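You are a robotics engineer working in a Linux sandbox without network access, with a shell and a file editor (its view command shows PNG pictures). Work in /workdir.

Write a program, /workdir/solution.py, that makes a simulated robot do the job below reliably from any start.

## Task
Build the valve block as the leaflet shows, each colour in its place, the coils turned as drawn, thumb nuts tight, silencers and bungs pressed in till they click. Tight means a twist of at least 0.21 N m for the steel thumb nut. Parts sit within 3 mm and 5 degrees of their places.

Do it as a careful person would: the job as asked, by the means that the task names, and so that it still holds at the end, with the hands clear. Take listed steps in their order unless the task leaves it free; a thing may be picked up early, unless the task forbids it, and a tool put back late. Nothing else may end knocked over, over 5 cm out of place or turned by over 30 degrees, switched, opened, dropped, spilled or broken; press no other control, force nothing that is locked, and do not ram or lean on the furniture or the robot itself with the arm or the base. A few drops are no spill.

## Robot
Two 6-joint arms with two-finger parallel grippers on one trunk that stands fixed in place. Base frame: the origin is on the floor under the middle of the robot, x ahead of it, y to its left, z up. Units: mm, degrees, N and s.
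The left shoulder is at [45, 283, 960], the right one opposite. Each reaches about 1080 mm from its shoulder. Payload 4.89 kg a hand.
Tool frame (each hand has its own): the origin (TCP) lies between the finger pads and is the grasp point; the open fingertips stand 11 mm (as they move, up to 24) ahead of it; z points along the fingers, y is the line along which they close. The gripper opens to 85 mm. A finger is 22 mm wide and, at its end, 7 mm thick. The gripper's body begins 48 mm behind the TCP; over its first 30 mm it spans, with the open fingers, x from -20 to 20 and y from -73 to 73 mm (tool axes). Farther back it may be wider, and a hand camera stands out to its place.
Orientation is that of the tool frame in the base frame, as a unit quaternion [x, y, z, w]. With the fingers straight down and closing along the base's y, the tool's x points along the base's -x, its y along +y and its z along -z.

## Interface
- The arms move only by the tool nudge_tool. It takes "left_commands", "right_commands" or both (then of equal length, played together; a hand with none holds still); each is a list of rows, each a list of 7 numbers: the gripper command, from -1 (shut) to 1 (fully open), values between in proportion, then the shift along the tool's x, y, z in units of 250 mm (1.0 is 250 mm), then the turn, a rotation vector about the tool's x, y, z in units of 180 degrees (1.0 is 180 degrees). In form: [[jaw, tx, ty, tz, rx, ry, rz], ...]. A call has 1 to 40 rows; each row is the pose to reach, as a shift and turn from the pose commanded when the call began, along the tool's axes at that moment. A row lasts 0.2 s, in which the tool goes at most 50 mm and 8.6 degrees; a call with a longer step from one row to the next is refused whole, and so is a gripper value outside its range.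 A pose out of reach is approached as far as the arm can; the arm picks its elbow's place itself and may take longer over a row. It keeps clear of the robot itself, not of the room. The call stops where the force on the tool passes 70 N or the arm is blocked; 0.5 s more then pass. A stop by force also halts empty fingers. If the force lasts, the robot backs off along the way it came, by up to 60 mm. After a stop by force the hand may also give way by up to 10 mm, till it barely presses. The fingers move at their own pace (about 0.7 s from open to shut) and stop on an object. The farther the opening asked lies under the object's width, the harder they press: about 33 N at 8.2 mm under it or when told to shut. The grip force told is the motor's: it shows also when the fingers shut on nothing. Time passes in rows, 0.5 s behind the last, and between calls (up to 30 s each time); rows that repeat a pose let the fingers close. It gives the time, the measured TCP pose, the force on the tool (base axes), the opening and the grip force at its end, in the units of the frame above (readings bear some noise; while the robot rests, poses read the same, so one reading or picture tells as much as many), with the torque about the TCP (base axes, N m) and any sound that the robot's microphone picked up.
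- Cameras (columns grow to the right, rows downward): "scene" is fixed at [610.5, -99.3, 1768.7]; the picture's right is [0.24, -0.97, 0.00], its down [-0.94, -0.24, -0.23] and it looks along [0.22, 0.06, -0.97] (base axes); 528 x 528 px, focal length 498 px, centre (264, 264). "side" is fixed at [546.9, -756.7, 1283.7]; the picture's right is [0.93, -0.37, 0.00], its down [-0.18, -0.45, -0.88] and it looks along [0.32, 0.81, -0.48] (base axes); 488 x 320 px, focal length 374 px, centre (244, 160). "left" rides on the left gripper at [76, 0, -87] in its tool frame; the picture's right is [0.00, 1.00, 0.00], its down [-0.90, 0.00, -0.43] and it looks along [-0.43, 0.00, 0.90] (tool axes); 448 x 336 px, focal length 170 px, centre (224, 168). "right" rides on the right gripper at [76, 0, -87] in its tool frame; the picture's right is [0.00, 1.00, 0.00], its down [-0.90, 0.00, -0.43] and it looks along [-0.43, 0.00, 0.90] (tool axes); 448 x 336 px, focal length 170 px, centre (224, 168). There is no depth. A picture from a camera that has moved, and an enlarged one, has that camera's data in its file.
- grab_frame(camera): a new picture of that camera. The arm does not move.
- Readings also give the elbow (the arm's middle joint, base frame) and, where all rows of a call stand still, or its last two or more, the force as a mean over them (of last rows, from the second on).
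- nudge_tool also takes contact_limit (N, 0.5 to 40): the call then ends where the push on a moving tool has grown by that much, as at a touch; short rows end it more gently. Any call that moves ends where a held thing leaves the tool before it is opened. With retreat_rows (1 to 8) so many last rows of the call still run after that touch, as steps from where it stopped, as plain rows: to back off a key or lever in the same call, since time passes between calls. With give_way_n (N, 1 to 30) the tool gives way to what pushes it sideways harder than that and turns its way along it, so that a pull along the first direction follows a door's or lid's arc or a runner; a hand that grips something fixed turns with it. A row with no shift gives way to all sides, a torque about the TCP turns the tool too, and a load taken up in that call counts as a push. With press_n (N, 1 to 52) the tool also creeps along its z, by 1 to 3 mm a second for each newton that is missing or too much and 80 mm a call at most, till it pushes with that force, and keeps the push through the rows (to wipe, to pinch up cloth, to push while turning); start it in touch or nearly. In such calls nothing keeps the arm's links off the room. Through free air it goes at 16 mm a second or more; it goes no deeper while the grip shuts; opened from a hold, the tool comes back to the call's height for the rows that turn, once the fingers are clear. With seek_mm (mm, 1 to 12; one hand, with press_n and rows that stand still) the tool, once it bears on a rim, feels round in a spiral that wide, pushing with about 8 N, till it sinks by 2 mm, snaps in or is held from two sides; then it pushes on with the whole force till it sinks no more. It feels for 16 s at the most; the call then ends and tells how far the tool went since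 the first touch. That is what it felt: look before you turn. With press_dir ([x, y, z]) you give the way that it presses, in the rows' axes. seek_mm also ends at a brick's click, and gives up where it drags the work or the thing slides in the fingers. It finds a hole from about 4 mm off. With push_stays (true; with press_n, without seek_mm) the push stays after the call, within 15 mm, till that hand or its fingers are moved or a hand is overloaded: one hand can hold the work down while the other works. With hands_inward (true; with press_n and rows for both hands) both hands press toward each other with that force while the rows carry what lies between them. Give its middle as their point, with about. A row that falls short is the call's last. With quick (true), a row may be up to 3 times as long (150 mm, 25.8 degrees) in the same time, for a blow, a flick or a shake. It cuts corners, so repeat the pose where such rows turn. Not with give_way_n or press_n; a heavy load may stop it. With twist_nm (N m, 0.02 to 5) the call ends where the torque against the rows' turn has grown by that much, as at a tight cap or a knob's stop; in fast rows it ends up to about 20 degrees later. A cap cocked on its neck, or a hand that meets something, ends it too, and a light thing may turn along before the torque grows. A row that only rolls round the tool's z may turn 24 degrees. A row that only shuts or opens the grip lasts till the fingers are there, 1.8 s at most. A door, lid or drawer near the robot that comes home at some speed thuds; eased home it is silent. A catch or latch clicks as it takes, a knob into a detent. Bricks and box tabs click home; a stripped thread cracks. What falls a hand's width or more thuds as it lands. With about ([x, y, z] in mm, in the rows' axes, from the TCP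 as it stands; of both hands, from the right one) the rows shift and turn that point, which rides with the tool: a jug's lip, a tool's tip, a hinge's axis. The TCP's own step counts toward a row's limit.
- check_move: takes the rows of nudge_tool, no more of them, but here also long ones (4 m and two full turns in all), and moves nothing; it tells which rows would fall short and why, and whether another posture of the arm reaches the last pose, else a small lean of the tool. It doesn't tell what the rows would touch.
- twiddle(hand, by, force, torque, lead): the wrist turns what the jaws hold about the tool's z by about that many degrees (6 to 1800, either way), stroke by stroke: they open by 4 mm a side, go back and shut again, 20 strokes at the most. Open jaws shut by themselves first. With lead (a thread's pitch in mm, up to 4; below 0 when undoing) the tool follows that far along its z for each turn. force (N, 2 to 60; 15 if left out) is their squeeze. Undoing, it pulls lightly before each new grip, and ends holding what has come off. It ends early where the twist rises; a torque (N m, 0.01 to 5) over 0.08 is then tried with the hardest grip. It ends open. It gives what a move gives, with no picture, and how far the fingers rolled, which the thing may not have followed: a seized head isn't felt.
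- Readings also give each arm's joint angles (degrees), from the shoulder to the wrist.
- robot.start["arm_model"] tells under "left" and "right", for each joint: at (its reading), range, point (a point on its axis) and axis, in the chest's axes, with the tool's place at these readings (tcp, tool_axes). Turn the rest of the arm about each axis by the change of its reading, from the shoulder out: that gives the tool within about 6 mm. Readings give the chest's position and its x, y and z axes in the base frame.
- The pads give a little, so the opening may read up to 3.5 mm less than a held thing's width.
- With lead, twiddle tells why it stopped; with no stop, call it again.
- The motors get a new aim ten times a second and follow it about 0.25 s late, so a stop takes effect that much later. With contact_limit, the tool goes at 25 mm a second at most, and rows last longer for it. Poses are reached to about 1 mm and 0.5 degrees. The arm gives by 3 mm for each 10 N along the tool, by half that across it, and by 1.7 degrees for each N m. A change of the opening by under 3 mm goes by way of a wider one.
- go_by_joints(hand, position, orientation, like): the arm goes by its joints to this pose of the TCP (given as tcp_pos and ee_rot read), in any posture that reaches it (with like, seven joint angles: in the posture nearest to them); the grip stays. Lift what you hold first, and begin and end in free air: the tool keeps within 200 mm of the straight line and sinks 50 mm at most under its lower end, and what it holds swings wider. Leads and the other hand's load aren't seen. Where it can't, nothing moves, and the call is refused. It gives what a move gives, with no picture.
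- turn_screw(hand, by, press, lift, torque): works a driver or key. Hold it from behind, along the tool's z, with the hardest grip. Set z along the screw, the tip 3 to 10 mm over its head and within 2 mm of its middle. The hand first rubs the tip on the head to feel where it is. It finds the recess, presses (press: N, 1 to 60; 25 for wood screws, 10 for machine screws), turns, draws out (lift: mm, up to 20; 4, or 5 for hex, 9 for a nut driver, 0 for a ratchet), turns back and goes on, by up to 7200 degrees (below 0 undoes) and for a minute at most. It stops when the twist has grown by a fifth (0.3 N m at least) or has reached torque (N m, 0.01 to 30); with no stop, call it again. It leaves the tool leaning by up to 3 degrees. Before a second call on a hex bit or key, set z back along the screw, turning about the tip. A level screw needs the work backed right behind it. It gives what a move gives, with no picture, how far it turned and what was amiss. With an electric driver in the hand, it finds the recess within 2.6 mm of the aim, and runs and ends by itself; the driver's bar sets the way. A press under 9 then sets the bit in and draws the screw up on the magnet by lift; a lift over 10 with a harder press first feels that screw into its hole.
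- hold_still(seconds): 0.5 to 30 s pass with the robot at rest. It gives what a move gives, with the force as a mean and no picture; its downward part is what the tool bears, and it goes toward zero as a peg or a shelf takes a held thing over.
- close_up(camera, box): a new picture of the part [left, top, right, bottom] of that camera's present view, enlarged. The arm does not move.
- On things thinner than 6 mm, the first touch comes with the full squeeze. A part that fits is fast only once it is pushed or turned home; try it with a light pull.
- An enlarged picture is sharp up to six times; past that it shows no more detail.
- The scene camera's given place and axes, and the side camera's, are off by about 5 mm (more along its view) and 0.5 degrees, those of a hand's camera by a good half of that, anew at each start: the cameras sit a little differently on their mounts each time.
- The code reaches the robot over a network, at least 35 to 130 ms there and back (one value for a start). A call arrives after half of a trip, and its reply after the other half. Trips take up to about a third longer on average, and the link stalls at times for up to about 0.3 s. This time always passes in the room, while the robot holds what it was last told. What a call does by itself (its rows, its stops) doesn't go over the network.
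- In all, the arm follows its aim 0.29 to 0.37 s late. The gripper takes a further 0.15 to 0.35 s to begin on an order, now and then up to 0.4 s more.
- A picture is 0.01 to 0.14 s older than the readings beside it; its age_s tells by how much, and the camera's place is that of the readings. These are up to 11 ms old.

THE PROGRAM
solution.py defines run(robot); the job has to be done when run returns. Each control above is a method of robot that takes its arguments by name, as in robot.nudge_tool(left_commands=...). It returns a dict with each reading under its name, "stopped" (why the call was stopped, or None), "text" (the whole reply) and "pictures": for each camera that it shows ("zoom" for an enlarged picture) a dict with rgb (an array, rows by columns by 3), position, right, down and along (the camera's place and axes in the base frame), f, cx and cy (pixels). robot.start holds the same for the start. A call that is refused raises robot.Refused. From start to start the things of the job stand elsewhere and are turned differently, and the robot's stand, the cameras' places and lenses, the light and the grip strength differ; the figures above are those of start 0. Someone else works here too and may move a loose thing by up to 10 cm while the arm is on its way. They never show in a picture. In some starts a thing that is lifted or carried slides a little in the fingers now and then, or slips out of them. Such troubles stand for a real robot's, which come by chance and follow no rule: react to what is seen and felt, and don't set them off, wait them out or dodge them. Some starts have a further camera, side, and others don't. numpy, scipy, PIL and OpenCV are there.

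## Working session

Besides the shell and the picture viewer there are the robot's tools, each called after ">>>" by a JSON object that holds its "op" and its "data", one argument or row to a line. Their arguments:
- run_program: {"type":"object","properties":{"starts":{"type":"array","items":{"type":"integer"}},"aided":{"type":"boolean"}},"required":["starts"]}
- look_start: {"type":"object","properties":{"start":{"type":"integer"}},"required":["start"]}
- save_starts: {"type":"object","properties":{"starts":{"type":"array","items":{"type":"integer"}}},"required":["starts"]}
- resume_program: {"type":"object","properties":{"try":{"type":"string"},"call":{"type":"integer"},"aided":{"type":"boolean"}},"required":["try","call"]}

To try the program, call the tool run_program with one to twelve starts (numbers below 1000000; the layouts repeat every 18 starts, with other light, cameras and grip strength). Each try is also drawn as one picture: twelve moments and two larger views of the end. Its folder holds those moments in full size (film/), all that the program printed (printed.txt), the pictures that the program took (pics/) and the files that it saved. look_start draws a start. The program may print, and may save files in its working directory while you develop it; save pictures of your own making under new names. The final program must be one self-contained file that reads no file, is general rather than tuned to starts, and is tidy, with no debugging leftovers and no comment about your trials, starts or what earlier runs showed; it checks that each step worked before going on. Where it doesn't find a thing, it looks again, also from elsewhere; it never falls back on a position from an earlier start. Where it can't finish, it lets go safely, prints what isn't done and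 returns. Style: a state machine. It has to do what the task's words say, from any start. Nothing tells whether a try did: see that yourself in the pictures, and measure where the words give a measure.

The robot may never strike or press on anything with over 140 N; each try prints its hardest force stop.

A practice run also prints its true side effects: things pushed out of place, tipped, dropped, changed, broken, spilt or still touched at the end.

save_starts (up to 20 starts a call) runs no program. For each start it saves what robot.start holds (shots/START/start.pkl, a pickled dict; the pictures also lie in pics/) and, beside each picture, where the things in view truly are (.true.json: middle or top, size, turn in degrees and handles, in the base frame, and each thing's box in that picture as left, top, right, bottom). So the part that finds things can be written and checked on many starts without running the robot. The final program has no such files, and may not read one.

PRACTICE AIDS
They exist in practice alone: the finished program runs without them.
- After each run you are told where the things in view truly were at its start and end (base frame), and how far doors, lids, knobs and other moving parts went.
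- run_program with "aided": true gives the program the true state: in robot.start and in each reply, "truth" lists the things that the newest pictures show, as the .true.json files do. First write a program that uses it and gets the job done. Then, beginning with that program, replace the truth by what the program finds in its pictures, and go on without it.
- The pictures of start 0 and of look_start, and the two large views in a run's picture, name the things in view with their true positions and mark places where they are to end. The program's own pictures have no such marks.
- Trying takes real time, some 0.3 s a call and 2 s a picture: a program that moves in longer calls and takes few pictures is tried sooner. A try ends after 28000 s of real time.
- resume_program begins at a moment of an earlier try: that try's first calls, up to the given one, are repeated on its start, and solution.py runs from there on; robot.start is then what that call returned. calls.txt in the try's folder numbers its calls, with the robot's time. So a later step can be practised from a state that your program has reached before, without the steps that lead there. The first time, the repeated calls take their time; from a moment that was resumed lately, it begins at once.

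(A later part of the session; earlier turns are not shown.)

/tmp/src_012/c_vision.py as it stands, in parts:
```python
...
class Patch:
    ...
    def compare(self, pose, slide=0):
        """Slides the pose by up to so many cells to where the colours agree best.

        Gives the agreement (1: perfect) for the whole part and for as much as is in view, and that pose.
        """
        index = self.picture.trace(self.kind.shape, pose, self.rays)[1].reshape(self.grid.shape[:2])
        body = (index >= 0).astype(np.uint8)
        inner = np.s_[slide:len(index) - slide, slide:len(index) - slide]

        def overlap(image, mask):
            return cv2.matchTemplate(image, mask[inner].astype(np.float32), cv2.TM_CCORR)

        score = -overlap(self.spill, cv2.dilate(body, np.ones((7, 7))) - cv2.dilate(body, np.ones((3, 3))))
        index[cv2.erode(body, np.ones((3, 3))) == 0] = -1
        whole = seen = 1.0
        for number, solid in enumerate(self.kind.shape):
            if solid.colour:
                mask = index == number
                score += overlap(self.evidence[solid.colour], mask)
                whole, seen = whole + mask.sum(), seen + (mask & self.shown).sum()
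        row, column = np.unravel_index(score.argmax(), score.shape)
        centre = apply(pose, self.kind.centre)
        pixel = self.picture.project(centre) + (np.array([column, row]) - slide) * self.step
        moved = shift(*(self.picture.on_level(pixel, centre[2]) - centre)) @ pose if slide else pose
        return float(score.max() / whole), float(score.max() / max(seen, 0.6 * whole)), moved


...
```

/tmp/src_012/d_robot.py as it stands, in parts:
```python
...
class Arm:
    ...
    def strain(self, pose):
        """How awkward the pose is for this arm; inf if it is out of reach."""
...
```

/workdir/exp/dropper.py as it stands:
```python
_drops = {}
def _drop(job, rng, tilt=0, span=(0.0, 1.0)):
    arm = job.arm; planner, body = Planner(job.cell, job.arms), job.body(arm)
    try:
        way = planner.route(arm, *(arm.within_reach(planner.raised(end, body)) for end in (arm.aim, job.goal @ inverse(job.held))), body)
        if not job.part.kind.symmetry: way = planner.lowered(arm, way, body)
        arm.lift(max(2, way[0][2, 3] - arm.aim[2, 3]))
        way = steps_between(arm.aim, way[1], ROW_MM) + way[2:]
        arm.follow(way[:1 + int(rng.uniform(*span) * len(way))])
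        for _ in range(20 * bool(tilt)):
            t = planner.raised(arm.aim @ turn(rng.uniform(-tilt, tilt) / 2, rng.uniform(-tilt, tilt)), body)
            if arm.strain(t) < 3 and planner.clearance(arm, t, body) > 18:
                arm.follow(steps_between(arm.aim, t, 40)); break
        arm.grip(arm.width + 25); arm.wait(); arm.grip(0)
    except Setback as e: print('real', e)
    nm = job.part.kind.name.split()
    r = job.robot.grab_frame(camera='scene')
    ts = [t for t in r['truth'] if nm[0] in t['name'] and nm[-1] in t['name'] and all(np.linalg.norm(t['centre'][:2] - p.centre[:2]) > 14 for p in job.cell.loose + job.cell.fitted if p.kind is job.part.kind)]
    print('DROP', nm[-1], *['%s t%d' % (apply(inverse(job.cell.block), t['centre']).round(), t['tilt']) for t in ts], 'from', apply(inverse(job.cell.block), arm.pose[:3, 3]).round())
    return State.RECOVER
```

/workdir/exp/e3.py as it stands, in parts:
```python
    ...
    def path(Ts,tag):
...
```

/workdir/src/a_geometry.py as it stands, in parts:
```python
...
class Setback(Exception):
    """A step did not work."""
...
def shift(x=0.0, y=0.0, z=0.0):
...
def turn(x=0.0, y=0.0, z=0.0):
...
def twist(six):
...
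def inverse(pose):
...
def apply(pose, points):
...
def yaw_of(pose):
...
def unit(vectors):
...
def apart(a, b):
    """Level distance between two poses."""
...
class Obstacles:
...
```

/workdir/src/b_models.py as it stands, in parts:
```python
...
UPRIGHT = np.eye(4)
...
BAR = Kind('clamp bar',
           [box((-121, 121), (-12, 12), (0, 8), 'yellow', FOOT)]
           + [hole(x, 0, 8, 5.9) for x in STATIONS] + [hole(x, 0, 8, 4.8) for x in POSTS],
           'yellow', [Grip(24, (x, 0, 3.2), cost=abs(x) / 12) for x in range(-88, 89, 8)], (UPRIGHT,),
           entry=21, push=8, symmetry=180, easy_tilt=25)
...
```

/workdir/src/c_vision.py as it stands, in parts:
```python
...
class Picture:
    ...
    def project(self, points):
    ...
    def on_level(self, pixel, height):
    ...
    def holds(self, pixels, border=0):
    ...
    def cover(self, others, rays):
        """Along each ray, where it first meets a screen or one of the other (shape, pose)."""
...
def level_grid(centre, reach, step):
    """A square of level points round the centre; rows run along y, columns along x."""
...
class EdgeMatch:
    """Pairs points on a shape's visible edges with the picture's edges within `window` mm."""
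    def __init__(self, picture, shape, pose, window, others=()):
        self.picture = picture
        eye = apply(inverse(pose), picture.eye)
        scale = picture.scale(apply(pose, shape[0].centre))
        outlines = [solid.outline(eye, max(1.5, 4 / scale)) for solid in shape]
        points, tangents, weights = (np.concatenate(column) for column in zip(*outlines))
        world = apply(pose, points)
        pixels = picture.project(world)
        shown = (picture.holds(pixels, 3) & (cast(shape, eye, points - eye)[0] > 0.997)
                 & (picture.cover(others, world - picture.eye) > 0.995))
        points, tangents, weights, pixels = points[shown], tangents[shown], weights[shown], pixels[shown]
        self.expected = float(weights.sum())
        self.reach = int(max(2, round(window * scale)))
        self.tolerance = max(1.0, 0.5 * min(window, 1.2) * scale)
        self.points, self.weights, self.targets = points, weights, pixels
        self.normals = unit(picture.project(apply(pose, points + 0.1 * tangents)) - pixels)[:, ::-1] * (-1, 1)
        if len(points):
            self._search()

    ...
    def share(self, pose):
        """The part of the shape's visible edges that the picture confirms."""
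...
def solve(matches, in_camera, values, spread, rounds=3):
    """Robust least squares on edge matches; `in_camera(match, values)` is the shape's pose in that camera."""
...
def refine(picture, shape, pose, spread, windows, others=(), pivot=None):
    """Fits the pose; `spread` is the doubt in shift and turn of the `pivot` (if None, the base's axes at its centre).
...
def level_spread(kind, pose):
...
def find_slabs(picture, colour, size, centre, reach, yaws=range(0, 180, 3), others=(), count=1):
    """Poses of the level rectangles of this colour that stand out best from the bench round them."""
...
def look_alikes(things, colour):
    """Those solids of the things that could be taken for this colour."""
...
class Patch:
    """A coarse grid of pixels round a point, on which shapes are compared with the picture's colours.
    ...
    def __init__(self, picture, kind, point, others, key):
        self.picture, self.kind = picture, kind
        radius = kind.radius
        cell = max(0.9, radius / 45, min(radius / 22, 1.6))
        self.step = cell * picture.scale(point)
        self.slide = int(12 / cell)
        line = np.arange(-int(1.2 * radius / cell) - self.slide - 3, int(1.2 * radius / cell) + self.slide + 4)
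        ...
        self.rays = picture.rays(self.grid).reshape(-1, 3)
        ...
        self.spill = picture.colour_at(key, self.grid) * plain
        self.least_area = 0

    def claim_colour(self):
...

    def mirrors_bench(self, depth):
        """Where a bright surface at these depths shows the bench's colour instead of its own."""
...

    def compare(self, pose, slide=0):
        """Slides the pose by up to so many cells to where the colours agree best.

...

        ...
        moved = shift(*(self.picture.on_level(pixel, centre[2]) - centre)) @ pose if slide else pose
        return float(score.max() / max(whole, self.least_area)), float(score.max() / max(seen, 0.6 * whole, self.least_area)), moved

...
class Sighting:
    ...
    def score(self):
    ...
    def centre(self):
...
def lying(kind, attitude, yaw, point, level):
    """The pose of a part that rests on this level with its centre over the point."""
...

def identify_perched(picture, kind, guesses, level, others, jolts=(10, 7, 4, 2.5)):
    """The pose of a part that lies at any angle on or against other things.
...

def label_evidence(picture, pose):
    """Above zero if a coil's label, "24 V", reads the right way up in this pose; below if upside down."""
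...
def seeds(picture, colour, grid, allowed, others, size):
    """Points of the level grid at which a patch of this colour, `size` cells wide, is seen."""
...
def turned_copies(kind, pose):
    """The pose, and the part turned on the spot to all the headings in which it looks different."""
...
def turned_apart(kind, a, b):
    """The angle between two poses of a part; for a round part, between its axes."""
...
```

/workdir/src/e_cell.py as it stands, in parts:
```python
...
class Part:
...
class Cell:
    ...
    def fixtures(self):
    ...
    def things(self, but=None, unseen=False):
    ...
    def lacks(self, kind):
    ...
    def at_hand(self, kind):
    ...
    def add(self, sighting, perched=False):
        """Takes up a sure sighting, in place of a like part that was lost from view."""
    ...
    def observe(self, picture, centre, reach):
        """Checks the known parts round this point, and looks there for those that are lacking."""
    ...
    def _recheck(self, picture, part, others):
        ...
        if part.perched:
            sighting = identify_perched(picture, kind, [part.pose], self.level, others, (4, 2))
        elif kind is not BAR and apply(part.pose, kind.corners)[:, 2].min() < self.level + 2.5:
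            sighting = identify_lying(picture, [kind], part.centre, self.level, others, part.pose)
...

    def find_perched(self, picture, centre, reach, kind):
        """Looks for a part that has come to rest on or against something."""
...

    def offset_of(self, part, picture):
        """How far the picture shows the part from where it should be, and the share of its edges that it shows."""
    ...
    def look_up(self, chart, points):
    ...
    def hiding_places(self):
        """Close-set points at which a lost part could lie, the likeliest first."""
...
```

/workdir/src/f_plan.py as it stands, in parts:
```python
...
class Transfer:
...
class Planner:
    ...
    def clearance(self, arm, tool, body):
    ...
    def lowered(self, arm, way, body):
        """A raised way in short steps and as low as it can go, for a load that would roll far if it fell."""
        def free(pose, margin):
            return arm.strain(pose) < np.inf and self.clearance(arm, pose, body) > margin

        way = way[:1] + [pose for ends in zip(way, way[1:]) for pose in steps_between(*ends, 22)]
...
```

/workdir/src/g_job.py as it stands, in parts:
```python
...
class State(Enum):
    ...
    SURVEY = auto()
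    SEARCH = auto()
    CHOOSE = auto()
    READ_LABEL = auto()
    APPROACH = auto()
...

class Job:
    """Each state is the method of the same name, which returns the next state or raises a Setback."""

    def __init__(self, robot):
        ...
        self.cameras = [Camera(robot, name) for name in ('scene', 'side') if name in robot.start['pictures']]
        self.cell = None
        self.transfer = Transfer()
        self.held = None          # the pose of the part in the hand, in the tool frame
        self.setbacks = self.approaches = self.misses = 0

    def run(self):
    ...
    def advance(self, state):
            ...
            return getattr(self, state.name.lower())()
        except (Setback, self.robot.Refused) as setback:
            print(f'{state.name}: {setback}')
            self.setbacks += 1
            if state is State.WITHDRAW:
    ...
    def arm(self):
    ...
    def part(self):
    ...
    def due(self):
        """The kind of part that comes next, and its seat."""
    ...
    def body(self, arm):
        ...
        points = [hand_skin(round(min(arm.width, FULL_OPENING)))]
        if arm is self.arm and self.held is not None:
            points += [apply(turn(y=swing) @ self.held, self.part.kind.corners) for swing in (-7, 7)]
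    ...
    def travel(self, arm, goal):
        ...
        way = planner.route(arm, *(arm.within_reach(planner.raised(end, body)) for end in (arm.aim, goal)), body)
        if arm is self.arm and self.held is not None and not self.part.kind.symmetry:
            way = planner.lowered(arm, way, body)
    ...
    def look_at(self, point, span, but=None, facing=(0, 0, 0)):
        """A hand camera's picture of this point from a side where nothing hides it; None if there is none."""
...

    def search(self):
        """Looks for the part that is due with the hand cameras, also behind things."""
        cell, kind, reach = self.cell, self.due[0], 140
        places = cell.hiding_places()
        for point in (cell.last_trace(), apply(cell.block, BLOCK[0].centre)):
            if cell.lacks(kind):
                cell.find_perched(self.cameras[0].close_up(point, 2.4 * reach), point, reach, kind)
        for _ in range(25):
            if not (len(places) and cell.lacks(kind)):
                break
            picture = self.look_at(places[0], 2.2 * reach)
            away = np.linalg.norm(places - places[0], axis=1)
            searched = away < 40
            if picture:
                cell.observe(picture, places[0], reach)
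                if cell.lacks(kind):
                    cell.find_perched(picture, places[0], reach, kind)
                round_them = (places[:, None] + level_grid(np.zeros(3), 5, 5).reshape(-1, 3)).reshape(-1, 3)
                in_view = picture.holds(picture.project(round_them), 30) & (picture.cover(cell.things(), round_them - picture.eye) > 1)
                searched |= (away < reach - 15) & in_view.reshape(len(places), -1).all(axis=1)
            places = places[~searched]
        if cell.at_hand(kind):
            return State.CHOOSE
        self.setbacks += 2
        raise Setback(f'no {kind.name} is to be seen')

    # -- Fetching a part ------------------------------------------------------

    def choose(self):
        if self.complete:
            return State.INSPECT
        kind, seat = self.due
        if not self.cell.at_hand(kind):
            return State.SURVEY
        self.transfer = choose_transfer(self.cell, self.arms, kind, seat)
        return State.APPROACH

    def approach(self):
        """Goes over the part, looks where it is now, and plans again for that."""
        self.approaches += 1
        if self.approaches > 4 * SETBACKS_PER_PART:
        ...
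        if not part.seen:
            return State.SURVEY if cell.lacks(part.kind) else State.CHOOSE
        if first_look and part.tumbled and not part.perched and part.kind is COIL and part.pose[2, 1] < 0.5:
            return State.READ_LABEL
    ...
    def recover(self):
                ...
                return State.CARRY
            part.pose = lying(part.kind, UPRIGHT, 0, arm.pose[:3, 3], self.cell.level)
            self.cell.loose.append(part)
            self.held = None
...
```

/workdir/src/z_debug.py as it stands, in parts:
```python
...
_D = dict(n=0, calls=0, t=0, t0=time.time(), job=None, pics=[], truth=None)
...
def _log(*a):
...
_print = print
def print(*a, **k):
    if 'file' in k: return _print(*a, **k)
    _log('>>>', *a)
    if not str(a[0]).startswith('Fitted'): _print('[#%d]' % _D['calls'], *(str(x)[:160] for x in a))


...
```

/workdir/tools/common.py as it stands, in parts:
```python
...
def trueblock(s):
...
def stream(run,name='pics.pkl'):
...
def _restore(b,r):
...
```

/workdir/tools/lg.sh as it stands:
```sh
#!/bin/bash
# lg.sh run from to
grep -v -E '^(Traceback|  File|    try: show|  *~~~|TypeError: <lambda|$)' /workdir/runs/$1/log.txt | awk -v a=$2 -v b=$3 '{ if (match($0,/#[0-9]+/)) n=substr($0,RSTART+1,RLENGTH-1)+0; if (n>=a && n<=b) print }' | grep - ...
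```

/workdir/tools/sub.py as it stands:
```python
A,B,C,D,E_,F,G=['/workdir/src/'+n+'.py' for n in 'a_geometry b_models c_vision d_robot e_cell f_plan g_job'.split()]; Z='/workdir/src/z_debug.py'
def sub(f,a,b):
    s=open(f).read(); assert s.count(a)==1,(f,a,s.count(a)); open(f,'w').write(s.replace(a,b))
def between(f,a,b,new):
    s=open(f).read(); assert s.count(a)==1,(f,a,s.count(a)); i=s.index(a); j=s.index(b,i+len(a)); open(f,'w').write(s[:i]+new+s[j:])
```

>>> {"op": "run_program", "data": {
  "starts": [73,76,80,82],
  "aided": true
}}

```text
start 73: the program ran to its end; ended at 934 s after 467 calls; force stops 0; side effects: none; picture: runs/015_start73/film.png
truly, at the start (base frame, mm): red air valve middle [684.0, 83.0, 774.0], turned -153.0 degrees; solenoid coil middle [1001.0, -177.0, 753.0], turned -63.0 degrees; blue air valve middle [936.0, -14.0, 774.0], turned -97.0 degrees; solenoid coil middle [709.0, -89.0, 753.0], turned 129.0 degrees; blue air valve middle [822.0, 245.0, 774.0], turned 115.0 degrees; solenoid coil middle [1024.0, -345.0, 753.0], turned -38.0 degrees; green air valve middle [839.0, 170.0, 774.0], turned -117.0 degrees; solenoid coil middle [709.0, -288.0, 753.0], turned 60.0 degrees; yellow clamp bar middle [943.0, -290.0, 758.0], turned -90.0 degrees; steel thumb nut middle [829.0, -366.0, 747.0], turned 179.0 degrees; steel thumb nut middle [772.0, -428.0, 747.0], turned 91.0 degrees; bronze silencer middle [953.0, 269.0, 764.0], turned -90.0 degrees; bronze silencer middle [953.0, 223.0, 764.0], turned -90.0 degrees; orange port bung middle [953.0, 177.0, 758.0], turned -90.0 degrees; orange port bung middle [953.0, 131.0, 758.0], turned -90.0 degrees
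truly, at the end (base frame, mm): red air valve middle [833.0, 19.0, 804.0], turned -90.0 degrees; solenoid coil middle [845.0, -27.0, 813.0], turned -90.0 degrees; blue air valve middle [833.0, -27.0, 804.0], turned -90.0 degrees; solenoid coil middle [846.0, 19.0, 813.0], turned -90.0 degrees; blue air valve middle [833.0, -73.0, 804.0], turned -90.0 degrees; solenoid coil middle [846.0, -72.0, 813.0], turned -89.0 degrees; green air valve middle [833.0, -119.0, 804.0], turned -90.0 degrees; solenoid coil middle [848.0, -99.0, 812.0], turned 90.0 degrees; yellow clamp bar middle [943.0, -290.0, 758.0], turned -90.0 degrees; steel thumb nut middle [829.0, -366.0, 747.0], turned 179.0 degrees; steel thumb nut middle [772.0, -428.0, 747.0], turned 91.0 degrees; bronze silencer middle [953.0, 269.0, 764.0], turned -90.0 degrees; bronze silencer middle [953.0, 223.0, 764.0], turned -90.0 degrees; orange port bung middle [953.0, 177.0, 758.0], turned -90.0 degrees; orange port bung middle [953.0, 131.0, 758.0], turned -90.0 degrees
[#89] DROP valve [-187.   -8.   14.] t90 from [-164.   -0.  159.]
[#178] DROP valve [  88. -167.   14.] t90 from [ 67.  -7. 157.]
[#266] DROP coil [424. -84.  13.] t180 from [137. -61. 160.]
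[#462] DROP coil [48.  8. 72.] t97 from [ 69.   5. 158.]
Traceback (most recent call last):
  File "solution.py", line 2323, in run
    state = _hook(job, state) or job.advance(state)
                                 ~~~~~~~~~~~^^^^^^^
  File "solution.py", line 1780, in advance
    return getattr(self, state.name.lower())()
           ~~~~~~~~~~~~~~~~~~~~~~~~~~~~~~~~~^^
  File "solution.py", line 1945, in survey
    cell.observe(camera.close_up(point, 2 * reach + 70), point, reach)
    ~~~~~~~~~~~~^^^^^^^^^^^^^^^^^^^^^^^^^^^^^^^^^^^^^^^^^^^^^^^^^^^^^^
  File "solution.py", line 1282, in observe
    self._find_lying(picture, centre, reach, [kind for kind in KINDS if kind.colour == colour])
    ~~~~~~~~~~~~~~~~^^^^^^^^^^^^^^^^^^^^^^^^^^^^^^^^^^^^^^^^^^^^^^^^^^^^^^^^^^^^^^^^^^^^^^^^^^^
  File "solution.py", line 1324, in _find_lying
    sighting = identify_lying(picture, kinds, point, self.level, others)
  File "solution.py", line 2287, in g
    r = f(*a, **k)
  File "solution.py", line 809, in identify_lying
    best.pose = max(rolls, key=lambda pose: bore_evidence(picture, pose, others) + 0.2 * pose[:3, 2] @ former[:3, 2])
                ~~~^^^^^^^^^^^^^^^^^^^^^^^^^^^^^^^^^^^^^^^^^^^^^^^^^^^^^^^^^^^^^^^^^^^^^^^^^^^^^^^^^^^^^^^^^^^^^^^^^^
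  File "solution.py", line 809, in <lambda>
    best.pose = max(rolls, key=lambda pose: bore_evidence(picture, pose, others) + 0.2 * pose[:3, 2] @ former[:3, 2])
                                            ~~~~~~~~~~~~~^^^^^^^^^^^^^^^^^^^^^^^
  File "solution.py", line 787, in bore_evidence
    return facing ** 2 * (2 * match.found.sum() - match.expected) / max(match.expected, 10)
                              ^^^^^^^^^^^
AttributeError: 'EdgeMatch' object has no attribute 'found'

start 76: the program ran to its end; ended at 615 s after 373 calls; force stops 0; side effects: vb valve on the floor; picture: runs/015_start76/film.png
truly, at the start (base frame, mm): red air valve middle [847.0, 318.0, 774.0], turned -141.0 degrees; solenoid coil middle [657.0, 45.0, 753.0], turned -100.0 degrees; blue air valve middle [981.0, 40.0, 774.0], turned 24.0 degrees; solenoid coil middle [733.0, 88.0, 753.0], turned -106.0 degrees; blue air valve middle [996.0, -61.0, 774.0], turned 105.0 degrees; solenoid coil middle [847.0, 194.0, 753.0], turned 1.0 degrees; green air valve middle [684.0, 198.0, 774.0], turned 97.0 degrees; solenoid coil middle [754.0, -213.0, 753.0], turned 3.0 degrees; yellow clamp bar middle [943.0, -240.0, 758.0], turned -90.0 degrees; steel thumb nut middle [1001.0, -301.0, 747.0], turned 159.0 degrees; steel thumb nut middle [831.0, -241.0, 747.0], turned -54.0 degrees; bronze silencer middle [953.0, 319.0, 764.0], turned -90.0 degrees; bronze silencer middle [953.0, 273.0, 764.0], turned -90.0 degrees; orange port bung middle [953.0, 227.0, 758.0], turned -90.0 degrees; orange port bung middle [953.0, 181.0, 758.0], turned -90.0 degrees
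truly, at the end (base frame, mm): red air valve middle [833.0, 69.0, 804.0], turned -90.0 degrees; solenoid coil middle [657.0, 45.0, 753.0], turned -100.0 degrees; blue air valve middle [833.0, -23.0, 804.0], turned -90.0 degrees; solenoid coil middle [733.0, 88.0, 753.0], turned -106.0 degrees; blue air valve middle [833.0, 23.0, 804.0], turned -90.0 degrees; solenoid coil middle [847.0, 194.0, 753.0], turned 1.0 degrees; green air valve middle [550.0, 841.0, 14.0], turned 92.0 degrees; solenoid coil middle [754.0, -213.0, 753.0], turned 3.0 degrees; yellow clamp bar middle [943.0, -240.0, 758.0], turned -90.0 degrees; steel thumb nut middle [1001.0, -301.0, 747.0], turned 159.0 degrees; steel thumb nut middle [831.0, -241.0, 747.0], turned -54.0 degrees; bronze silencer middle [953.0, 319.0, 764.0], turned -90.0 degrees; bronze silencer middle [953.0, 273.0, 764.0], turned -90.0 degrees; orange port bung middle [953.0, 227.0, 758.0], turned -90.0 degrees; orange port bung middle [953.0, 181.0, 758.0], turned -90.0 degrees; valve block leaflet middle [1169.0, 75.0, 873.0], turned -92.0 degrees
[#107] DROP valve [ 121. -194.   34.] t0 from [  38. -125.  157.]
[#123] CARRY: the left arm stopped short: stopped in row 8 (left hand): the held thing left the tool; the commanded pose is now the measured one
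[#141] CARRY: the left arm stopped short: stopped in row 11 (left hand): the held thing left the tool; the commanded pose is now the measured one
[#244] DROP valve [-842. -287. -726.] t90 from [-189. -148.  159.]
[#373] SEARCH: no green valve is to be seen
[#373] fitted 3 t 615.2 real 1194

start 80: the program ran to its end; ended at 600 s after 416 calls; force stops 0; side effects: vb valve on the floor; picture: runs/015_start80/film.png
truly, at the start (base frame, mm): red air valve middle [844.0, 320.0, 774.0], turned 136.0 degrees; solenoid coil middle [1002.0, -25.0, 753.0], turned 2.0 degrees; blue air valve middle [693.0, -170.0, 774.0], turned 102.0 degrees; solenoid coil middle [658.0, -362.0, 753.0], turned -112.0 degrees; blue air valve middle [710.0, -93.0, 774.0], turned 106.0 degrees; solenoid coil middle [761.0, -247.0, 753.0], turned -59.0 degrees; green air valve middle [721.0, 185.0, 774.0], turned -54.0 degrees; solenoid coil middle [837.0, -446.0, 753.0], turned 36.0 degrees; yellow clamp bar middle [943.0, -340.0, 758.0], turned -90.0 degrees; steel thumb nut middle [646.0, -292.0, 747.0], turned 82.0 degrees; steel thumb nut middle [763.0, -322.0, 747.0], turned 21.0 degrees; bronze silencer middle [953.0, 219.0, 764.0], turned -90.0 degrees; bronze silencer middle [953.0, 173.0, 764.0], turned -90.0 degrees; orange port bung middle [953.0, 127.0, 758.0], turned -90.0 degrees; orange port bung middle [953.0, 81.0, 758.0], turned -90.0 degrees
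truly, at the end (base frame, mm): red air valve middle [833.0, -31.0, 804.0], turned -90.0 degrees; solenoid coil middle [1002.0, -25.0, 753.0], turned 2.0 degrees; blue air valve middle [286.0, 432.0, 14.0], turned -85.0 degrees; solenoid coil middle [658.0, -362.0, 753.0], turned -112.0 degrees; blue air valve middle [833.0, -77.0, 804.0], turned -90.0 degrees; solenoid coil middle [761.0, -247.0, 753.0], turned -59.0 degrees; green air valve middle [721.0, 185.0, 774.0], turned -54.0 degrees; solenoid coil middle [837.0, -446.0, 753.0], turned 36.0 degrees; yellow clamp bar middle [943.0, -340.0, 758.0], turned -90.0 degrees; steel thumb nut middle [646.0, -292.0, 747.0], turned 82.0 degrees; steel thumb nut middle [763.0, -322.0, 747.0], turned 21.0 degrees; bronze silencer middle [953.0, 219.0, 764.0], turned -90.0 degrees; bronze silencer middle [953.0, 173.0, 764.0], turned -90.0 degrees; orange port bung middle [953.0, 127.0, 758.0], turned -90.0 degrees; orange port bung middle [953.0, 81.0, 758.0], turned -90.0 degrees; valve block leaflet middle [1157.0, -57.0, 873.0], turned -95.0 degrees
[#63] CARRY: the left arm stopped short: stopped in row 15 (left hand): the held thing left the tool; the commanded pose is now the measured one
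[#128] DROP valve [-533. -554. -726.] t90 from [ 40. -97. 160.]
[#416] SEARCH: no blue valve is to be seen
[#416] fitted 2 t 600.1 real 1181

start 82: the program ran to its end; ended at 4001 s after 1650 calls; force stops 0; side effects: vb coil on the floor; picture: runs/015_start82/film.png
truly, at the start (base frame, mm): red air valve middle [551.0, 155.0, 774.0], turned 122.0 degrees; solenoid coil middle [904.0, -485.0, 753.0], turned -124.0 degrees; blue air valve middle [626.0, -90.0, 774.0], turned 74.0 degrees; solenoid coil middle [755.0, -402.0, 753.0], turned -90.0 degrees; blue air valve middle [561.0, -12.0, 774.0], turned -93.0 degrees; solenoid coil middle [1046.0, -392.0, 753.0], turned -104.0 degrees; green air valve middle [856.0, -76.0, 774.0], turned 22.0 degrees; solenoid coil middle [736.0, -289.0, 753.0], turned 37.0 degrees; yellow clamp bar middle [1049.0, -281.0, 758.0], turned -45.0 degrees; steel thumb nut middle [946.0, -106.0, 747.0], turned -54.0 degrees; steel thumb nut middle [956.0, -541.0, 747.0], turned -65.0 degrees; bronze silencer middle [660.0, 122.0, 764.0], turned -45.0 degrees; bronze silencer middle [693.0, 89.0, 764.0], turned -45.0 degrees; orange port bung middle [725.0, 57.0, 758.0], turned -45.0 degrees; orange port bung middle [758.0, 24.0, 758.0], turned -45.0 degrees; valve block leaflet middle [948.0, 108.0, 873.0], turned -42.0 degrees
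truly, at the end (base frame, mm): red air valve middle [752.0, -140.0, 804.0], turned -45.0 degrees; solenoid coil middle [904.0, -485.0, 753.0], turned -124.0 degrees; blue air valve middle [817.0, -205.0, 804.0], turned -44.0 degrees; solenoid coil middle [-647.0, -199.0, 13.0], turned -162.0 degrees; blue air valve middle [785.0, -173.0, 804.0], turned -46.0 degrees; solenoid coil middle [1046.0, -392.0, 753.0], turned -104.0 degrees; green air valve middle [850.0, -238.0, 804.0], turned -45.0 degrees; solenoid coil middle [761.0, -130.0, 813.0], turned -45.0 degrees; yellow clamp bar middle [1049.0, -281.0, 758.0], turned -45.0 degrees; steel thumb nut middle [946.0, -106.0, 747.0], turned -54.0 degrees; steel thumb nut middle [956.0, -541.0, 747.0], turned -65.0 degrees; bronze silencer middle [660.0, 122.0, 764.0], turned -45.0 degrees; bronze silencer middle [693.0, 89.0, 764.0], turned -45.0 degrees; orange port bung middle [725.0, 57.0, 758.0], turned -45.0 degrees; orange port bung middle [758.0, 24.0, 758.0], turned -45.0 degrees
[#95] DROP valve [-205. -128.   14.] t90 from [-132.  -36.  159.]
[#181] DROP valve [143.  66.  34.] t0 from [ 59.   8. 157.]
[#245] DROP coil [-1016. -1038.  -727.] t90 from [  81. -122.  159.]
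[#1646] APPROACH: the hand does not get at the coil
[#1648] APPROACH: the hand does not get at the coil
[#1650] APPROACH: the hand does not get at the coil
[#1650] fitted 5 t 4000.9 real 8410
```

```bash
cd /workdir; cat > tools/slips.py <<'E'
exec(open('/workdir/tools/common.py').read())
import re
for run in sorted(os.path.basename(r) for a in sys.argv[1:] for r in glob.glob('/workdir/runs/%s_*'%a)):
    L=open(f'/workdir/runs/{run}/log.txt').read().split('\n'); ev=[]; B=inverse(trueblock(int(run.split('start')[1])))
    for l in L:
        m=re.match(r'== GRASP #\d+ t\d+ real \d+ (.*?) (left|right) .*?\[(.*?)\] \[(.*?)\]',l)
        if m: nm=m[1]; src=np.array(m[3].split(),float); dst=np.array(m[4].split(),float)
        m=re.match(r'   #(\d+) nudge . (\d+) t\d+ (\[.*?\]).*row (\d+).*left the tool',l)
        if m and int(m[2])>1: ev.append([int(m[1]),nm,src,np.array(eval(m[3])),dst,None,m[4]+'/'+m[2]])
    if not ev: continue
    for p in stream(run):
        for e in ev:
            if e[5] is None and p['n']>e[0] and p['truth'] and p['cam']=='scene':
                j=_restore(p['job'],None); w=e[1].split()
                ts=[t for t in p['truth'] if w[0] in t['name'] and w[-1] in t['name'] and all(np.linalg.norm(t['centre'][:2]-q.centre[:2])>14 for q in j.cell.loose+j.cell.fitted if q.kind.name==e[1] and q.seen)]
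                e[5]=ts[0] if ts else False
    for n,nm,src,at,dst,t,row in ev:
        print(run,n,nm,row,'src',apply(B,src)[:2].round(),'at',apply(B,at).round(),'dst',apply(B,dst)[:2].round(),*(['landed',apply(B,t['centre']).round(),'t%d'%t['tilt'],'d %.0f'%np.linalg.norm((t['centre']-at)[:2])] if t else []))
E
python tools/slips.py 009 010 011 012 013 015; grep -E "^==|>>>" runs/015_start82/log.txt | awk '{print $2,$3}' | sed -n '/RECOVER #24[0-9]/,$p' | head -40 | tr '\n' ' '; grep -E "== APPROACH" runs/015_start82/log.txt | tail -32 | cut -c1-150 | awk 'NR%3==0'
```

```text
RECOVER #245 SURVEY #247 SEARCH #297 CHOOSE #299 APPROACH #299 SURVEY #305 SEARCH #350 CHOOSE #352 APPROACH #352 SURVEY #358 SEARCH #403 CHOOSE #405 APPROACH #405 SURVEY #411 SEARCH #456 CHOOSE #461 APPROACH #461 SURVEY #466 SEARCH #511 CHOOSE #516 APPROACH #516 SURVEY #521 SEARCH #567 CHOOSE #569 APPROACH #569 SURVEY #575 SEARCH #620 CHOOSE #622 APPROACH #622 SURVEY #628 SEARCH #673 CHOOSE #678 APPROACH #678 SURVEY #684 SEARCH #728 CHOOSE #729 APPROACH #729 SURVEY #735 SEARCH #780 CHOOSE #782 == APPROACH #299 t430 real 1230 coil left w26 tilt 36/45 cost 9.8 [ 781.6 -181.8  848. ] [ 530.7 -144.7  739.9] [ 0.  10.6 27.6]
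== APPROACH #461 t955 real 2130 coil right w33 tilt 8/17 cost 13.2 [ 796.  -211.4  828.1] [455.7 -41.7 766.5] [ 2.4 -9.  13.8]
== APPROACH #622 t1256 real 3004 coil right w26 tilt 37/45 cost 9.8 [ 781.8 -181.5  847.8] [455.7 -54.7 739.9] [ 0.  10.6 27.6]
== APPROACH #782 t1654 real 3778 coil right w26 tilt 37/45 cost 9.8 [ 781.8 -181.7  848.1] [455.7 -54.7 739.9] [ 0.  10.6 27.6]
== APPROACH #949 t2185 real 4707 coil right w38 tilt 48/61 cost 25.5 [ 799.4 -203.5  828. ] [ 530.7 -144.7  739.9] [ 11.4 -10.6  32.2]
== APPROACH #1117 t2661 real 5744 coil right w38 tilt 49/60 cost 15.3 [ 800.9 -201.9  828.2] [ 530.7 -144.7  739.9] [  7.3 -12.6  23.4]
== APPROACH #1282 t3063 real 6638 coil right w38 tilt 48/61 cost 25.6 [ 799.4 -204.   828.1] [ 530.7 -144.7  739.9] [ 11.4 -10.6  32.2]
== APPROACH #1450 t3445 real 7507 coil right w38 tilt 49/60 cost 15.3 [ 800.3 -202.4  828.2] [ 530.7 -144.7  739.9] [  7.3 -12.6  23.4]
== APPROACH #1618 t3928 real 8330 coil right w33 tilt 50/52 cost 12.8 [ 752.9 -170.3  851.7] [ 530.7 -144.7  739.9] [  3.6 -13.3  25.6]
== APPROACH #1646 t3994 real 8397 coil right w38 tilt 33/45 cost 10.5 [ 763.4 -157.6  857.8] [455.7 -54.7 739.9] [ 5.6 -9.7 26.2]Traceback (most recent call last):
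  File "/workdir/tools/slips.py", line 4, in <module>
    L=open(f'/workdir/runs/{run}/log.txt').read().split('\n'); ev=[]; B=inverse(trueblock(int(run.split('start')[1])))
      ~~~~^^^^^^^^^^^^^^^^^^^^^^^^^^^^^^^^
FileNotFoundError: [Errno 2] No such file or directory: '/workdir/runs/009_start19/log.txt'
```

```bash
cd /workdir; python tools/slips.py 010 011 012 013 015
```

```text
010_start12 58 red valve 8/8 src [-30.  83.] at [-22.  84. 136.] dst [-70.   1.] landed [-23.  83.  34.] t0 d 1
011_start12 259 coil 6/6 src [73. 27.] at [-228. -136.   60.] dst [-211. -119.] landed [-208.  -37.   13.] t90 d 101
011_start12 409 thumb nut 1/11 src [285.   4.] at [281.  -3. 154.] dst [ -96. -144.] landed [293.  -6.   7.] t0 d 12
012_start30 217 coil 8/15 src [ 277. -165.] at [179. -80. 158.] dst [23.  1.] landed [ 247. -136.   13.] t0 d 88
012_start30 231 coil 8/8 src [ 242. -135.] at [ 248. -135.  158.] dst [23.  1.] landed [ 250. -135.   13.] t0 d 1
012_start32 154 green valve 9/13 src [-346.   -4.] at [-139.   24.  157.] dst [70.  1.] landed [-252.   11.   34.] t0 d 114
012_start32 480 bung 9/18 src [-181.  114.] at [-92.  54. 166.] dst [ 27. -59.] landed [-59.  44.   7.] t90 d 34
012_start47 377 thumb nut 3/4 src [ 123. -141.] at [ 118. -115.  156.] dst [105.  -1.] landed [ 123. -124.    7.] t180 d 10
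013_start64 189 bung 2/8 src [-291. -184.] at [-331. -180.  158.] dst [ 27. -59.]
015_start76 123 blue valve 8/8 src [ 130. -194.] at [ 123. -194.  141.] dst [-22.  -1.] landed [ 123. -194.   34.] t0 d 0
015_start76 141 blue valve 11/11 src [ 130. -193.] at [  2. -31. 156.] dst [-22.  -1.] landed [  40. -220.   25.] t90 d 192
015_start80 63 red valve 15/20 src [-414.   -1.] at [-249.   18.  155.] dst [-68.   0.] landed [-304.  -23.   14.] t90 d 68
```

```bash
cd /workdir; sed -n '/^def solve/,/^def refine/p' src/c_vision.py; cat > /tmp/p.py <<'E'
exec(open('/workdir/tools/sub.py').read())
sub(C,"        self.points, self.weights, self.targets = points, weights, pixels\n","        self.points, self.weights, self.found, self.targets = points, weights, 0 * weights, pixels\n")
between(C,"def identify_perched(","def label_evidence",'''def identify_perched(pictures, kind, guesses, level, others):
    """From two views, the pose of a part that lies at any angle on or against other things.

    The guesses that match best are jolted again and again, by ever fewer mm at the part's far ends.
    """
    def moved(pose, six):
        return pose @ shift(*kind.centre) @ twist(six) @ shift(*-kind.centre)

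    def jolted(pose, size):
        return moved(pose, size * random.normal(size=6) * levers)

    def rated(guess, size):
        """Slides the guess onto the colours of the first view, and along its line of sight till it bears on something."""
        *agreement, pose = patches[0].compare(guess, patches[0].slide)
        along = unit(apply(pose, kind.centre) - pictures[0].eye)
        for _ in range(5):
            pose = shift(*along * (obstacles.clearance(apply(pose, bulk), 20) + 0.5)) @ pose
        return sum(agreement) + sum(patches[1].compare(pose, min(int(size) + 1, patches[1].slide))[:2]), pose

    def sight(pose):
        for window in (4, 3, 2, 1.5, 1.2):
            matches = [EdgeMatch(picture, kind.shape, pose, window, others) for picture in pictures]
            pose = moved(pose, solve(matches, lambda match, six: inverse(match.picture.pose) @ moved(pose, six), np.zeros(6), 3 * levers))
        return Sighting(kind, pose, min(patch.compare(pose, 1)[1] for patch in patches), min(match.share(pose) for match in matches))

    random, obstacles = np.random.default_rng(0), Obstacles(others, level)
    bulk = np.vstack([np.linspace(solid.corners[:, None], solid.corners[::len(solid.corners) // 8], 7).reshape(-1, 3)
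                      for solid in kind.shape[:3]])
    half = np.ptp(kind.corners, axis=0) / 2
    levers = np.r_[0.5, 0.5, 0.5, np.degrees((half @ half - half ** 2) ** -0.5)]
    patches = [Patch(picture, kind, apply(guesses[0], kind.centre), others, kind.key) for picture in pictures]
    for size in (10, 7, 4, 2.5, 1.5):
        leaders = []
        for _, pose in sorted((rated(guess, size) for guess in guesses), key=lambda rating: -rating[0]):
            if len(leaders) < 8 and all(turned_apart(kind, pose, other) > 2 * size + 3 for other in leaders):
                leaders.append(pose)
        guesses = leaders + [jolted(pose, size) for _ in range(20) for pose in leaders]
    return max(map(sight, guesses[:16]), key=lambda sighting: sighting.score)


''')
between(C,"        self.least_area = 0\n","    def mirrors_bench","\n")
sub(C,"return float(score.max() / max(whole, self.least_area)), float(score.max() / max(seen, 0.6 * whole, self.least_area)), moved",
 "return float(score.max() / whole), float(score.max() / max(seen, 0.6 * whole)), moved")
sub(E_,"""            sighting = identify_perched(picture, kind, [part.pose], self.level, others, (4, 2))
""","""            pose, edges = refine(picture, kind.shape, part.pose, level_spread(kind, part.pose), (3, 2, 1.5, 1.2), others)
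            sighting = Sighting(kind, pose, 0.0, edges + 0.1)
""")
between(E_,"    def find_perched(","    def offset_of",'''    def traces(self, picture, centre, reach, kind):
        """Frames where the picture shows this part's colour on or against something, the nearest first."""
        step, others = 2.0, self.things()
        thickness = np.ptp(kind.shape[0].corners, axis=0).min()
        grid = level_grid(centre, reach, step)
        if kind is BAR:
            marks = find_slabs(picture, kind.key, np.ptp(kind.corners, axis=0)[:2], centre, reach + kind.radius, others=self.fixtures()[1:2])
        else:
            points = seeds(picture, kind.key, grid, self.look_up(self.charted, grid), look_alikes(others, kind.key), thickness / step)
            marks = [shift(*point) for point in sorted(points, key=lambda point: np.linalg.norm(point - centre))]
        for mark in marks:
            ray = picture.on_level(picture.project(mark[:3, 3]), self.level) - picture.eye
            point = picture.eye + ray * min(1, cover(others, picture.eye, ray[None])[0]) - unit(ray) * thickness * 0.7
            yield shift(*point) @ turn(z=yaw_of(mark))

    def find_perched(self, pictures, trace, kind):
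        guesses = [guess for attitude in kind.attitudes + (UPRIGHT,) * kind.clicks
                   for guess in turned_copies(kind, trace @ attitude @ shift(*-kind.centre))]
        self.add(identify_perched(pictures, kind, guesses, self.level, self.things()), perched=True)

''')
between(G,"    def search(self):","    # -- Fetching a part",'''    def search(self):
        """Takes one more look for the part that is due with a hand's camera, where it has not been sought yet."""
        cell, kind, reach = self.cell, self.due[0], 140
        if self.hunt is None:
            self.hunt = Hunt(cell.hiding_places())
        hunt = self.hunt
        if not cell.lacks(kind):
            return State.CHOOSE
        if hunt.traces:
            return State.FOLLOW_TRACE
        if not (len(hunt.places) and hunt.looks_left):
            if cell.at_hand(kind):
                return State.CHOOSE
            self.hunt, self.setbacks = None, self.setbacks + 3
            raise Setback(f'no {kind.name} is to be seen')
        places, hunt.looks_left = hunt.places, hunt.looks_left - 1
        picture = self.look_at(places[0], 2.2 * reach)
        away = np.linalg.norm(places - places[0], axis=1)
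        searched = away < 40
        if picture:
            cell.observe(picture, places[0], reach)
            hunt.note(cell.traces(picture, places[0], reach, kind))
            round_them = (places[:, None] + level_grid(np.zeros(3), 5, 5).reshape(-1, 3)).reshape(-1, 3)
            in_view = picture.holds(picture.project(round_them), 30) & (picture.cover(cell.things(), round_them - picture.eye) > 1)
            searched |= (away < reach - 15) & in_view.reshape(len(places), -1).all(axis=1)
        hunt.places = places[~searched]
        return State.SEARCH

    def follow_trace(self):
        """Looks from two sides at a patch of the missing part's colour."""
        trace, kind = self.hunt.traces.pop(0), self.due[0]
        point, span = trace[:3, 3], 2 * kind.radius + 70
        first = self.look_at(point, span, facing=(0, 0, 0.3))
        if first:
            second = self.look_at(point, span, facing=unit(point - first.eye) / 2)
            self.cell.observe(second, point, 30)
            if self.cell.lacks(kind):
                self.cell.find_perched([first, second], trace, kind)
        return State.SEARCH

''')
sub(G,"    SEARCH = auto()\n","    SEARCH = auto()\n    FOLLOW_TRACE = auto()\n")
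sub(G,'''class Job:
''','''class Hunt:
    """How far the search for a missing part has got."""

    def __init__(self, places):
        self.places, self.looks_left = places, 25
        self.traces, self.noted = [], []

    def note(self, traces):
        for trace in traces:
            if len(self.traces) < 3 and len(self.noted) < 10 and all(apart(trace, other) > 15 for other in self.noted):
                self.traces.append(trace)
                self.noted.append(trace)


class Job:
''')
sub(G,"        self.cell = None\n","        self.cell = self.hunt = None\n")
sub(G,"""        self.misses = 0
        return State.CARRY""","""        self.misses, self.hunt = 0, None
        return State.CARRY""")
sub(G,"""            return State.SURVEY if cell.lacks(part.kind) else State.CHOOSE
""","""            return State.SURVEY if cell.lacks(part.kind) and not part.perched else State.SEARCH
""")
sub(G,"""        if self.hunt is None:
            self.hunt = Hunt(cell.hiding_places())
        hunt = self.hunt
        if not cell.lacks(kind):
            return State.CHOOSE
""","""        if not cell.lacks(kind):
            return State.CHOOSE
        hunt = self.hunt = self.hunt or Hunt(cell.hiding_places())
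""")
sub(G,"if arm is self.arm and self.held is not None and not self.part.kind.symmetry:","if arm is self.arm and self.held is not None:")
sub(F,"for a load that would roll far if it fell.","so that a load would not fall far.")
sub(F,"""            return arm.strain(pose) < np.inf and self.clearance(arm, pose, body) > margin
""","""            return arm.strain(pose) < np.inf and min(self.clearance(arm, pose, body), self.clutter.clearance(apply(pose, body), 30)) > margin
""")
E
python /tmp/p.py; sed -i 's/if not job.part.kind.symmetry: way = planner.lowered/way = planner.lowered/' exp/dropper.py; bash tools/lg.sh 015_start73 266 462 170 | grep -E "== (APP|GRASP|SEARCH|READ|SURV)|label|>>>|gripped" | head -40
```

```text
def solve(matches, in_camera, values, spread, rounds=3):
    """Robust least squares on edge matches; `in_camera(match, values)` is the shape's pose in that camera."""
    def errors(trial):
        return np.concatenate([match.errors(in_camera(match, trial)) for match in matches])

    weights = np.concatenate([match.weights for match in matches])
    slack = np.concatenate([np.full(len(match.weights), max(0.7, match.reach / 4)) for match in matches])
    spread = np.asarray(spread, float)
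    free = np.flatnonzero(spread)
    values = np.array(values, float)
    for _ in range(rounds):
        error = errors(values)
        slopes = np.array([(errors(values + 0.01 * np.eye(len(values))[i]) - error) / 0.01 for i in free])
        weighted = slopes * weights / (slack ** 2 + error ** 2) / 4
        prior = spread[free] ** -2
        values[free] -= np.linalg.solve(weighted @ slopes.T + np.diag(prior), weighted @ error + prior * values[free])
    return values


def refine(picture, shape, pose, spread, windows, others=(), pivot=None):
>>> DROP coil [424. -84. 13.] t180 from [137. -61. 160.]
== SURVEY #268 t479 real 959
== SEARCH #314 t484 real 1190
== APPROACH #322 t587 real 1235 coil left w38 tilt 41/45 cost 18.5 [ 806.8 -108.6 823.3] [670. 199.3 739.8] [ 11.2 -19.5 26.2]
== SURVEY #329 t607 real 1264
== APPROACH #335 t614 real 1281 coil right w42 tilt 0/0 cost 5.8 [ 752.3 -478.3 739.8] [840. -27.7 799.9] [-0. 6. 28.2]
== READ_LABEL #339 t624 real 1292
 label -0.71
== APPROACH #343 t631 real 1332 coil right w26 tilt 22/22 cost 6.7 [ 996.1 -181. 739.8] [670. 199.3 739.8] [-0. -5. 29.]
== GRASP #347 t655 real 1364 coil right w26 tilt 22/22 cost 5.2 [ 995.5 -180.8 739.8] [670. 199.3 739.8] [-0. -5. 29.]
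 gripped [ 0.9 0.6 -0. -0. 0. 0.7] share 0.83
== APPROACH #360 t681 real 1429 coil right w42 tilt 0/0 cost 1.5 [670.1 198.2 739.3] [840. -27.7 799.9] [ 0. 6. 28.2]
== GRASP #365 t704 real 1461 coil right w42 tilt 0/0 cost 0.0 [670.2 198.6 739.3] [840. -27.7 799.9] [ 0. 6. 28.2]
 gripped [-0. 0.8 0. -0. 0. -0.4] share 0.82
>>> Fitted: coil
== APPROACH #382 t731 real 1539 coil right w42 tilt 22/23 cost 6.6 [1021.6 -351.8 739.8] [840.1 -73.7 799.9] [-5.8 6. 27.1]
== GRASP #388 t754 real 1574 coil right w42 tilt 22/23 cost 4.9 [1020.9 -351. 739.8] [840.1 -73.7 799.9] [-5.8 6. 27.1]
 gripped [ 0.1 -0.3 0. -0. 0. 0.2] share 0.93
>>> Fitted: coil
== APPROACH #405 t784 real 1651 coil right w42 tilt 45/45 cost 16.9 [ 751.2 -476.3 765.8] [676.5 188.1 752.7] [12.9 6. 0.1]
== GRASP #410 t805 real 1689 coil right w42 tilt 45/45 cost 15.4 [ 751.5 -477.8 765.8] [676.5 188.1 752.7] [12.9 6. 0.1]
 gripped [-0.8 0.8 0. -0. 0. -1.1] share 0.71
== APPROACH #422 t843 real 1741 coil left w42 tilt 38/52 cost 9.5 [677.3 188.3 751.9] [ 670. -175.7 739.8] [15.3 6. 24.7]
== GRASP #430 t859 real 1761 coil left w42 tilt 38/52 cost 8.0 [677.7 186.7 751.9] [ 670. -175.7 739.8] [15.3 6. 24.7]
 gripped [-0. 0.9 -1.4 0.8 0. -0. ] share 0.59
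== APPROACH #443 t888 real 1806 coil right w42 tilt 1/0 cost 1.9 [ 670.8 -175.9 738.3] [ 840.2 -119.7 799.9] [ 0. 6. 28.2]
== GRASP #451 t906 real 1825 coil right w42 tilt 0/0 cost 0.0 [ 670.2 -176.6 739.8] [ 840.2 -119.7 799.9] [ 0. 6. 28.2]
 gripped [-0.3 0.8 0. 0. 0. -0.2] share 0.93
>>> DROP coil [48. 8. 72.] t97 from [ 69. 5. 158.]
```

```bash
cd /workdir; grep -n "tumbled" src/g_job.py; cat > /tmp/p.py <<'E'
exec(open('/workdir/tools/sub.py').read())
sub(G,"""            part.pose = lying(part.kind, UPRIGHT, 0, arm.pose[:3, 3], self.cell.level)
""","""            part.pose, part.tumbled, part.perched = lying(part.kind, UPRIGHT, 0, arm.pose[:3, 3], self.cell.level), True, False
            part.measured = False
""")
sub(G,"""        except (Setback, self.robot.Refused) as setback:
            print(f'{state.name}: {setback}')
""","""        except Exception as setback:
            print(f'{state.name}: {setback}')
""")
sub(Z,"""    _log('>>>', *a)
""","""    _log('>>>', *a)
    if sys.exc_info()[0] not in (None, Setback): _print(traceback.format_exc()[-700:])
""")
E
python /tmp/p.py; cat > exp/skip.py <<'E'
def _skip(job):
    kind, seat = job.due
    if kind is BAR or job.held is not None or 'valve' in kind.name: return State.DONE
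    print('SKIP', kind.name); job.cell.fitted.append(Part(kind, seat)); job.setbacks = job.approaches = 0
    job.cell.loose = [p for p in job.cell.loose if p.seen]; job.transfer = Transfer()
    return State.CHOOSE
E
(cat exp/dropper.py exp/skip.py; cat <<'E'
def _hook(job, state):
    if time.time() - _D['t0'] > 3600: return State.DONE
    if job.setbacks >= 4: return _skip(job)
    if state is State.CARRY and job.transfer.seats:
        n = len(job.cell.fitted); c = _drops[n] = _drops.get(n, 0) + 1
        rng = np.random.default_rng(int(_D['t'] * 10))
        if c == 1 and (n >= 8 or n % 2): return _drop(job, rng, 0, (0, 0.7))
E
) > exp/all.py; python tools/build.py dev exp/all.py
```

```text
310:        if first_look and part.tumbled and not part.perched and part.kind is COIL and part.pose[2, 1] < 0.5:
325:            part.tumbled = abs(evidence) < 0.1
326:            if evidence <= -0.1 or part.tumbled and tilt_of(part.pose) > 135:
2388 lines
```

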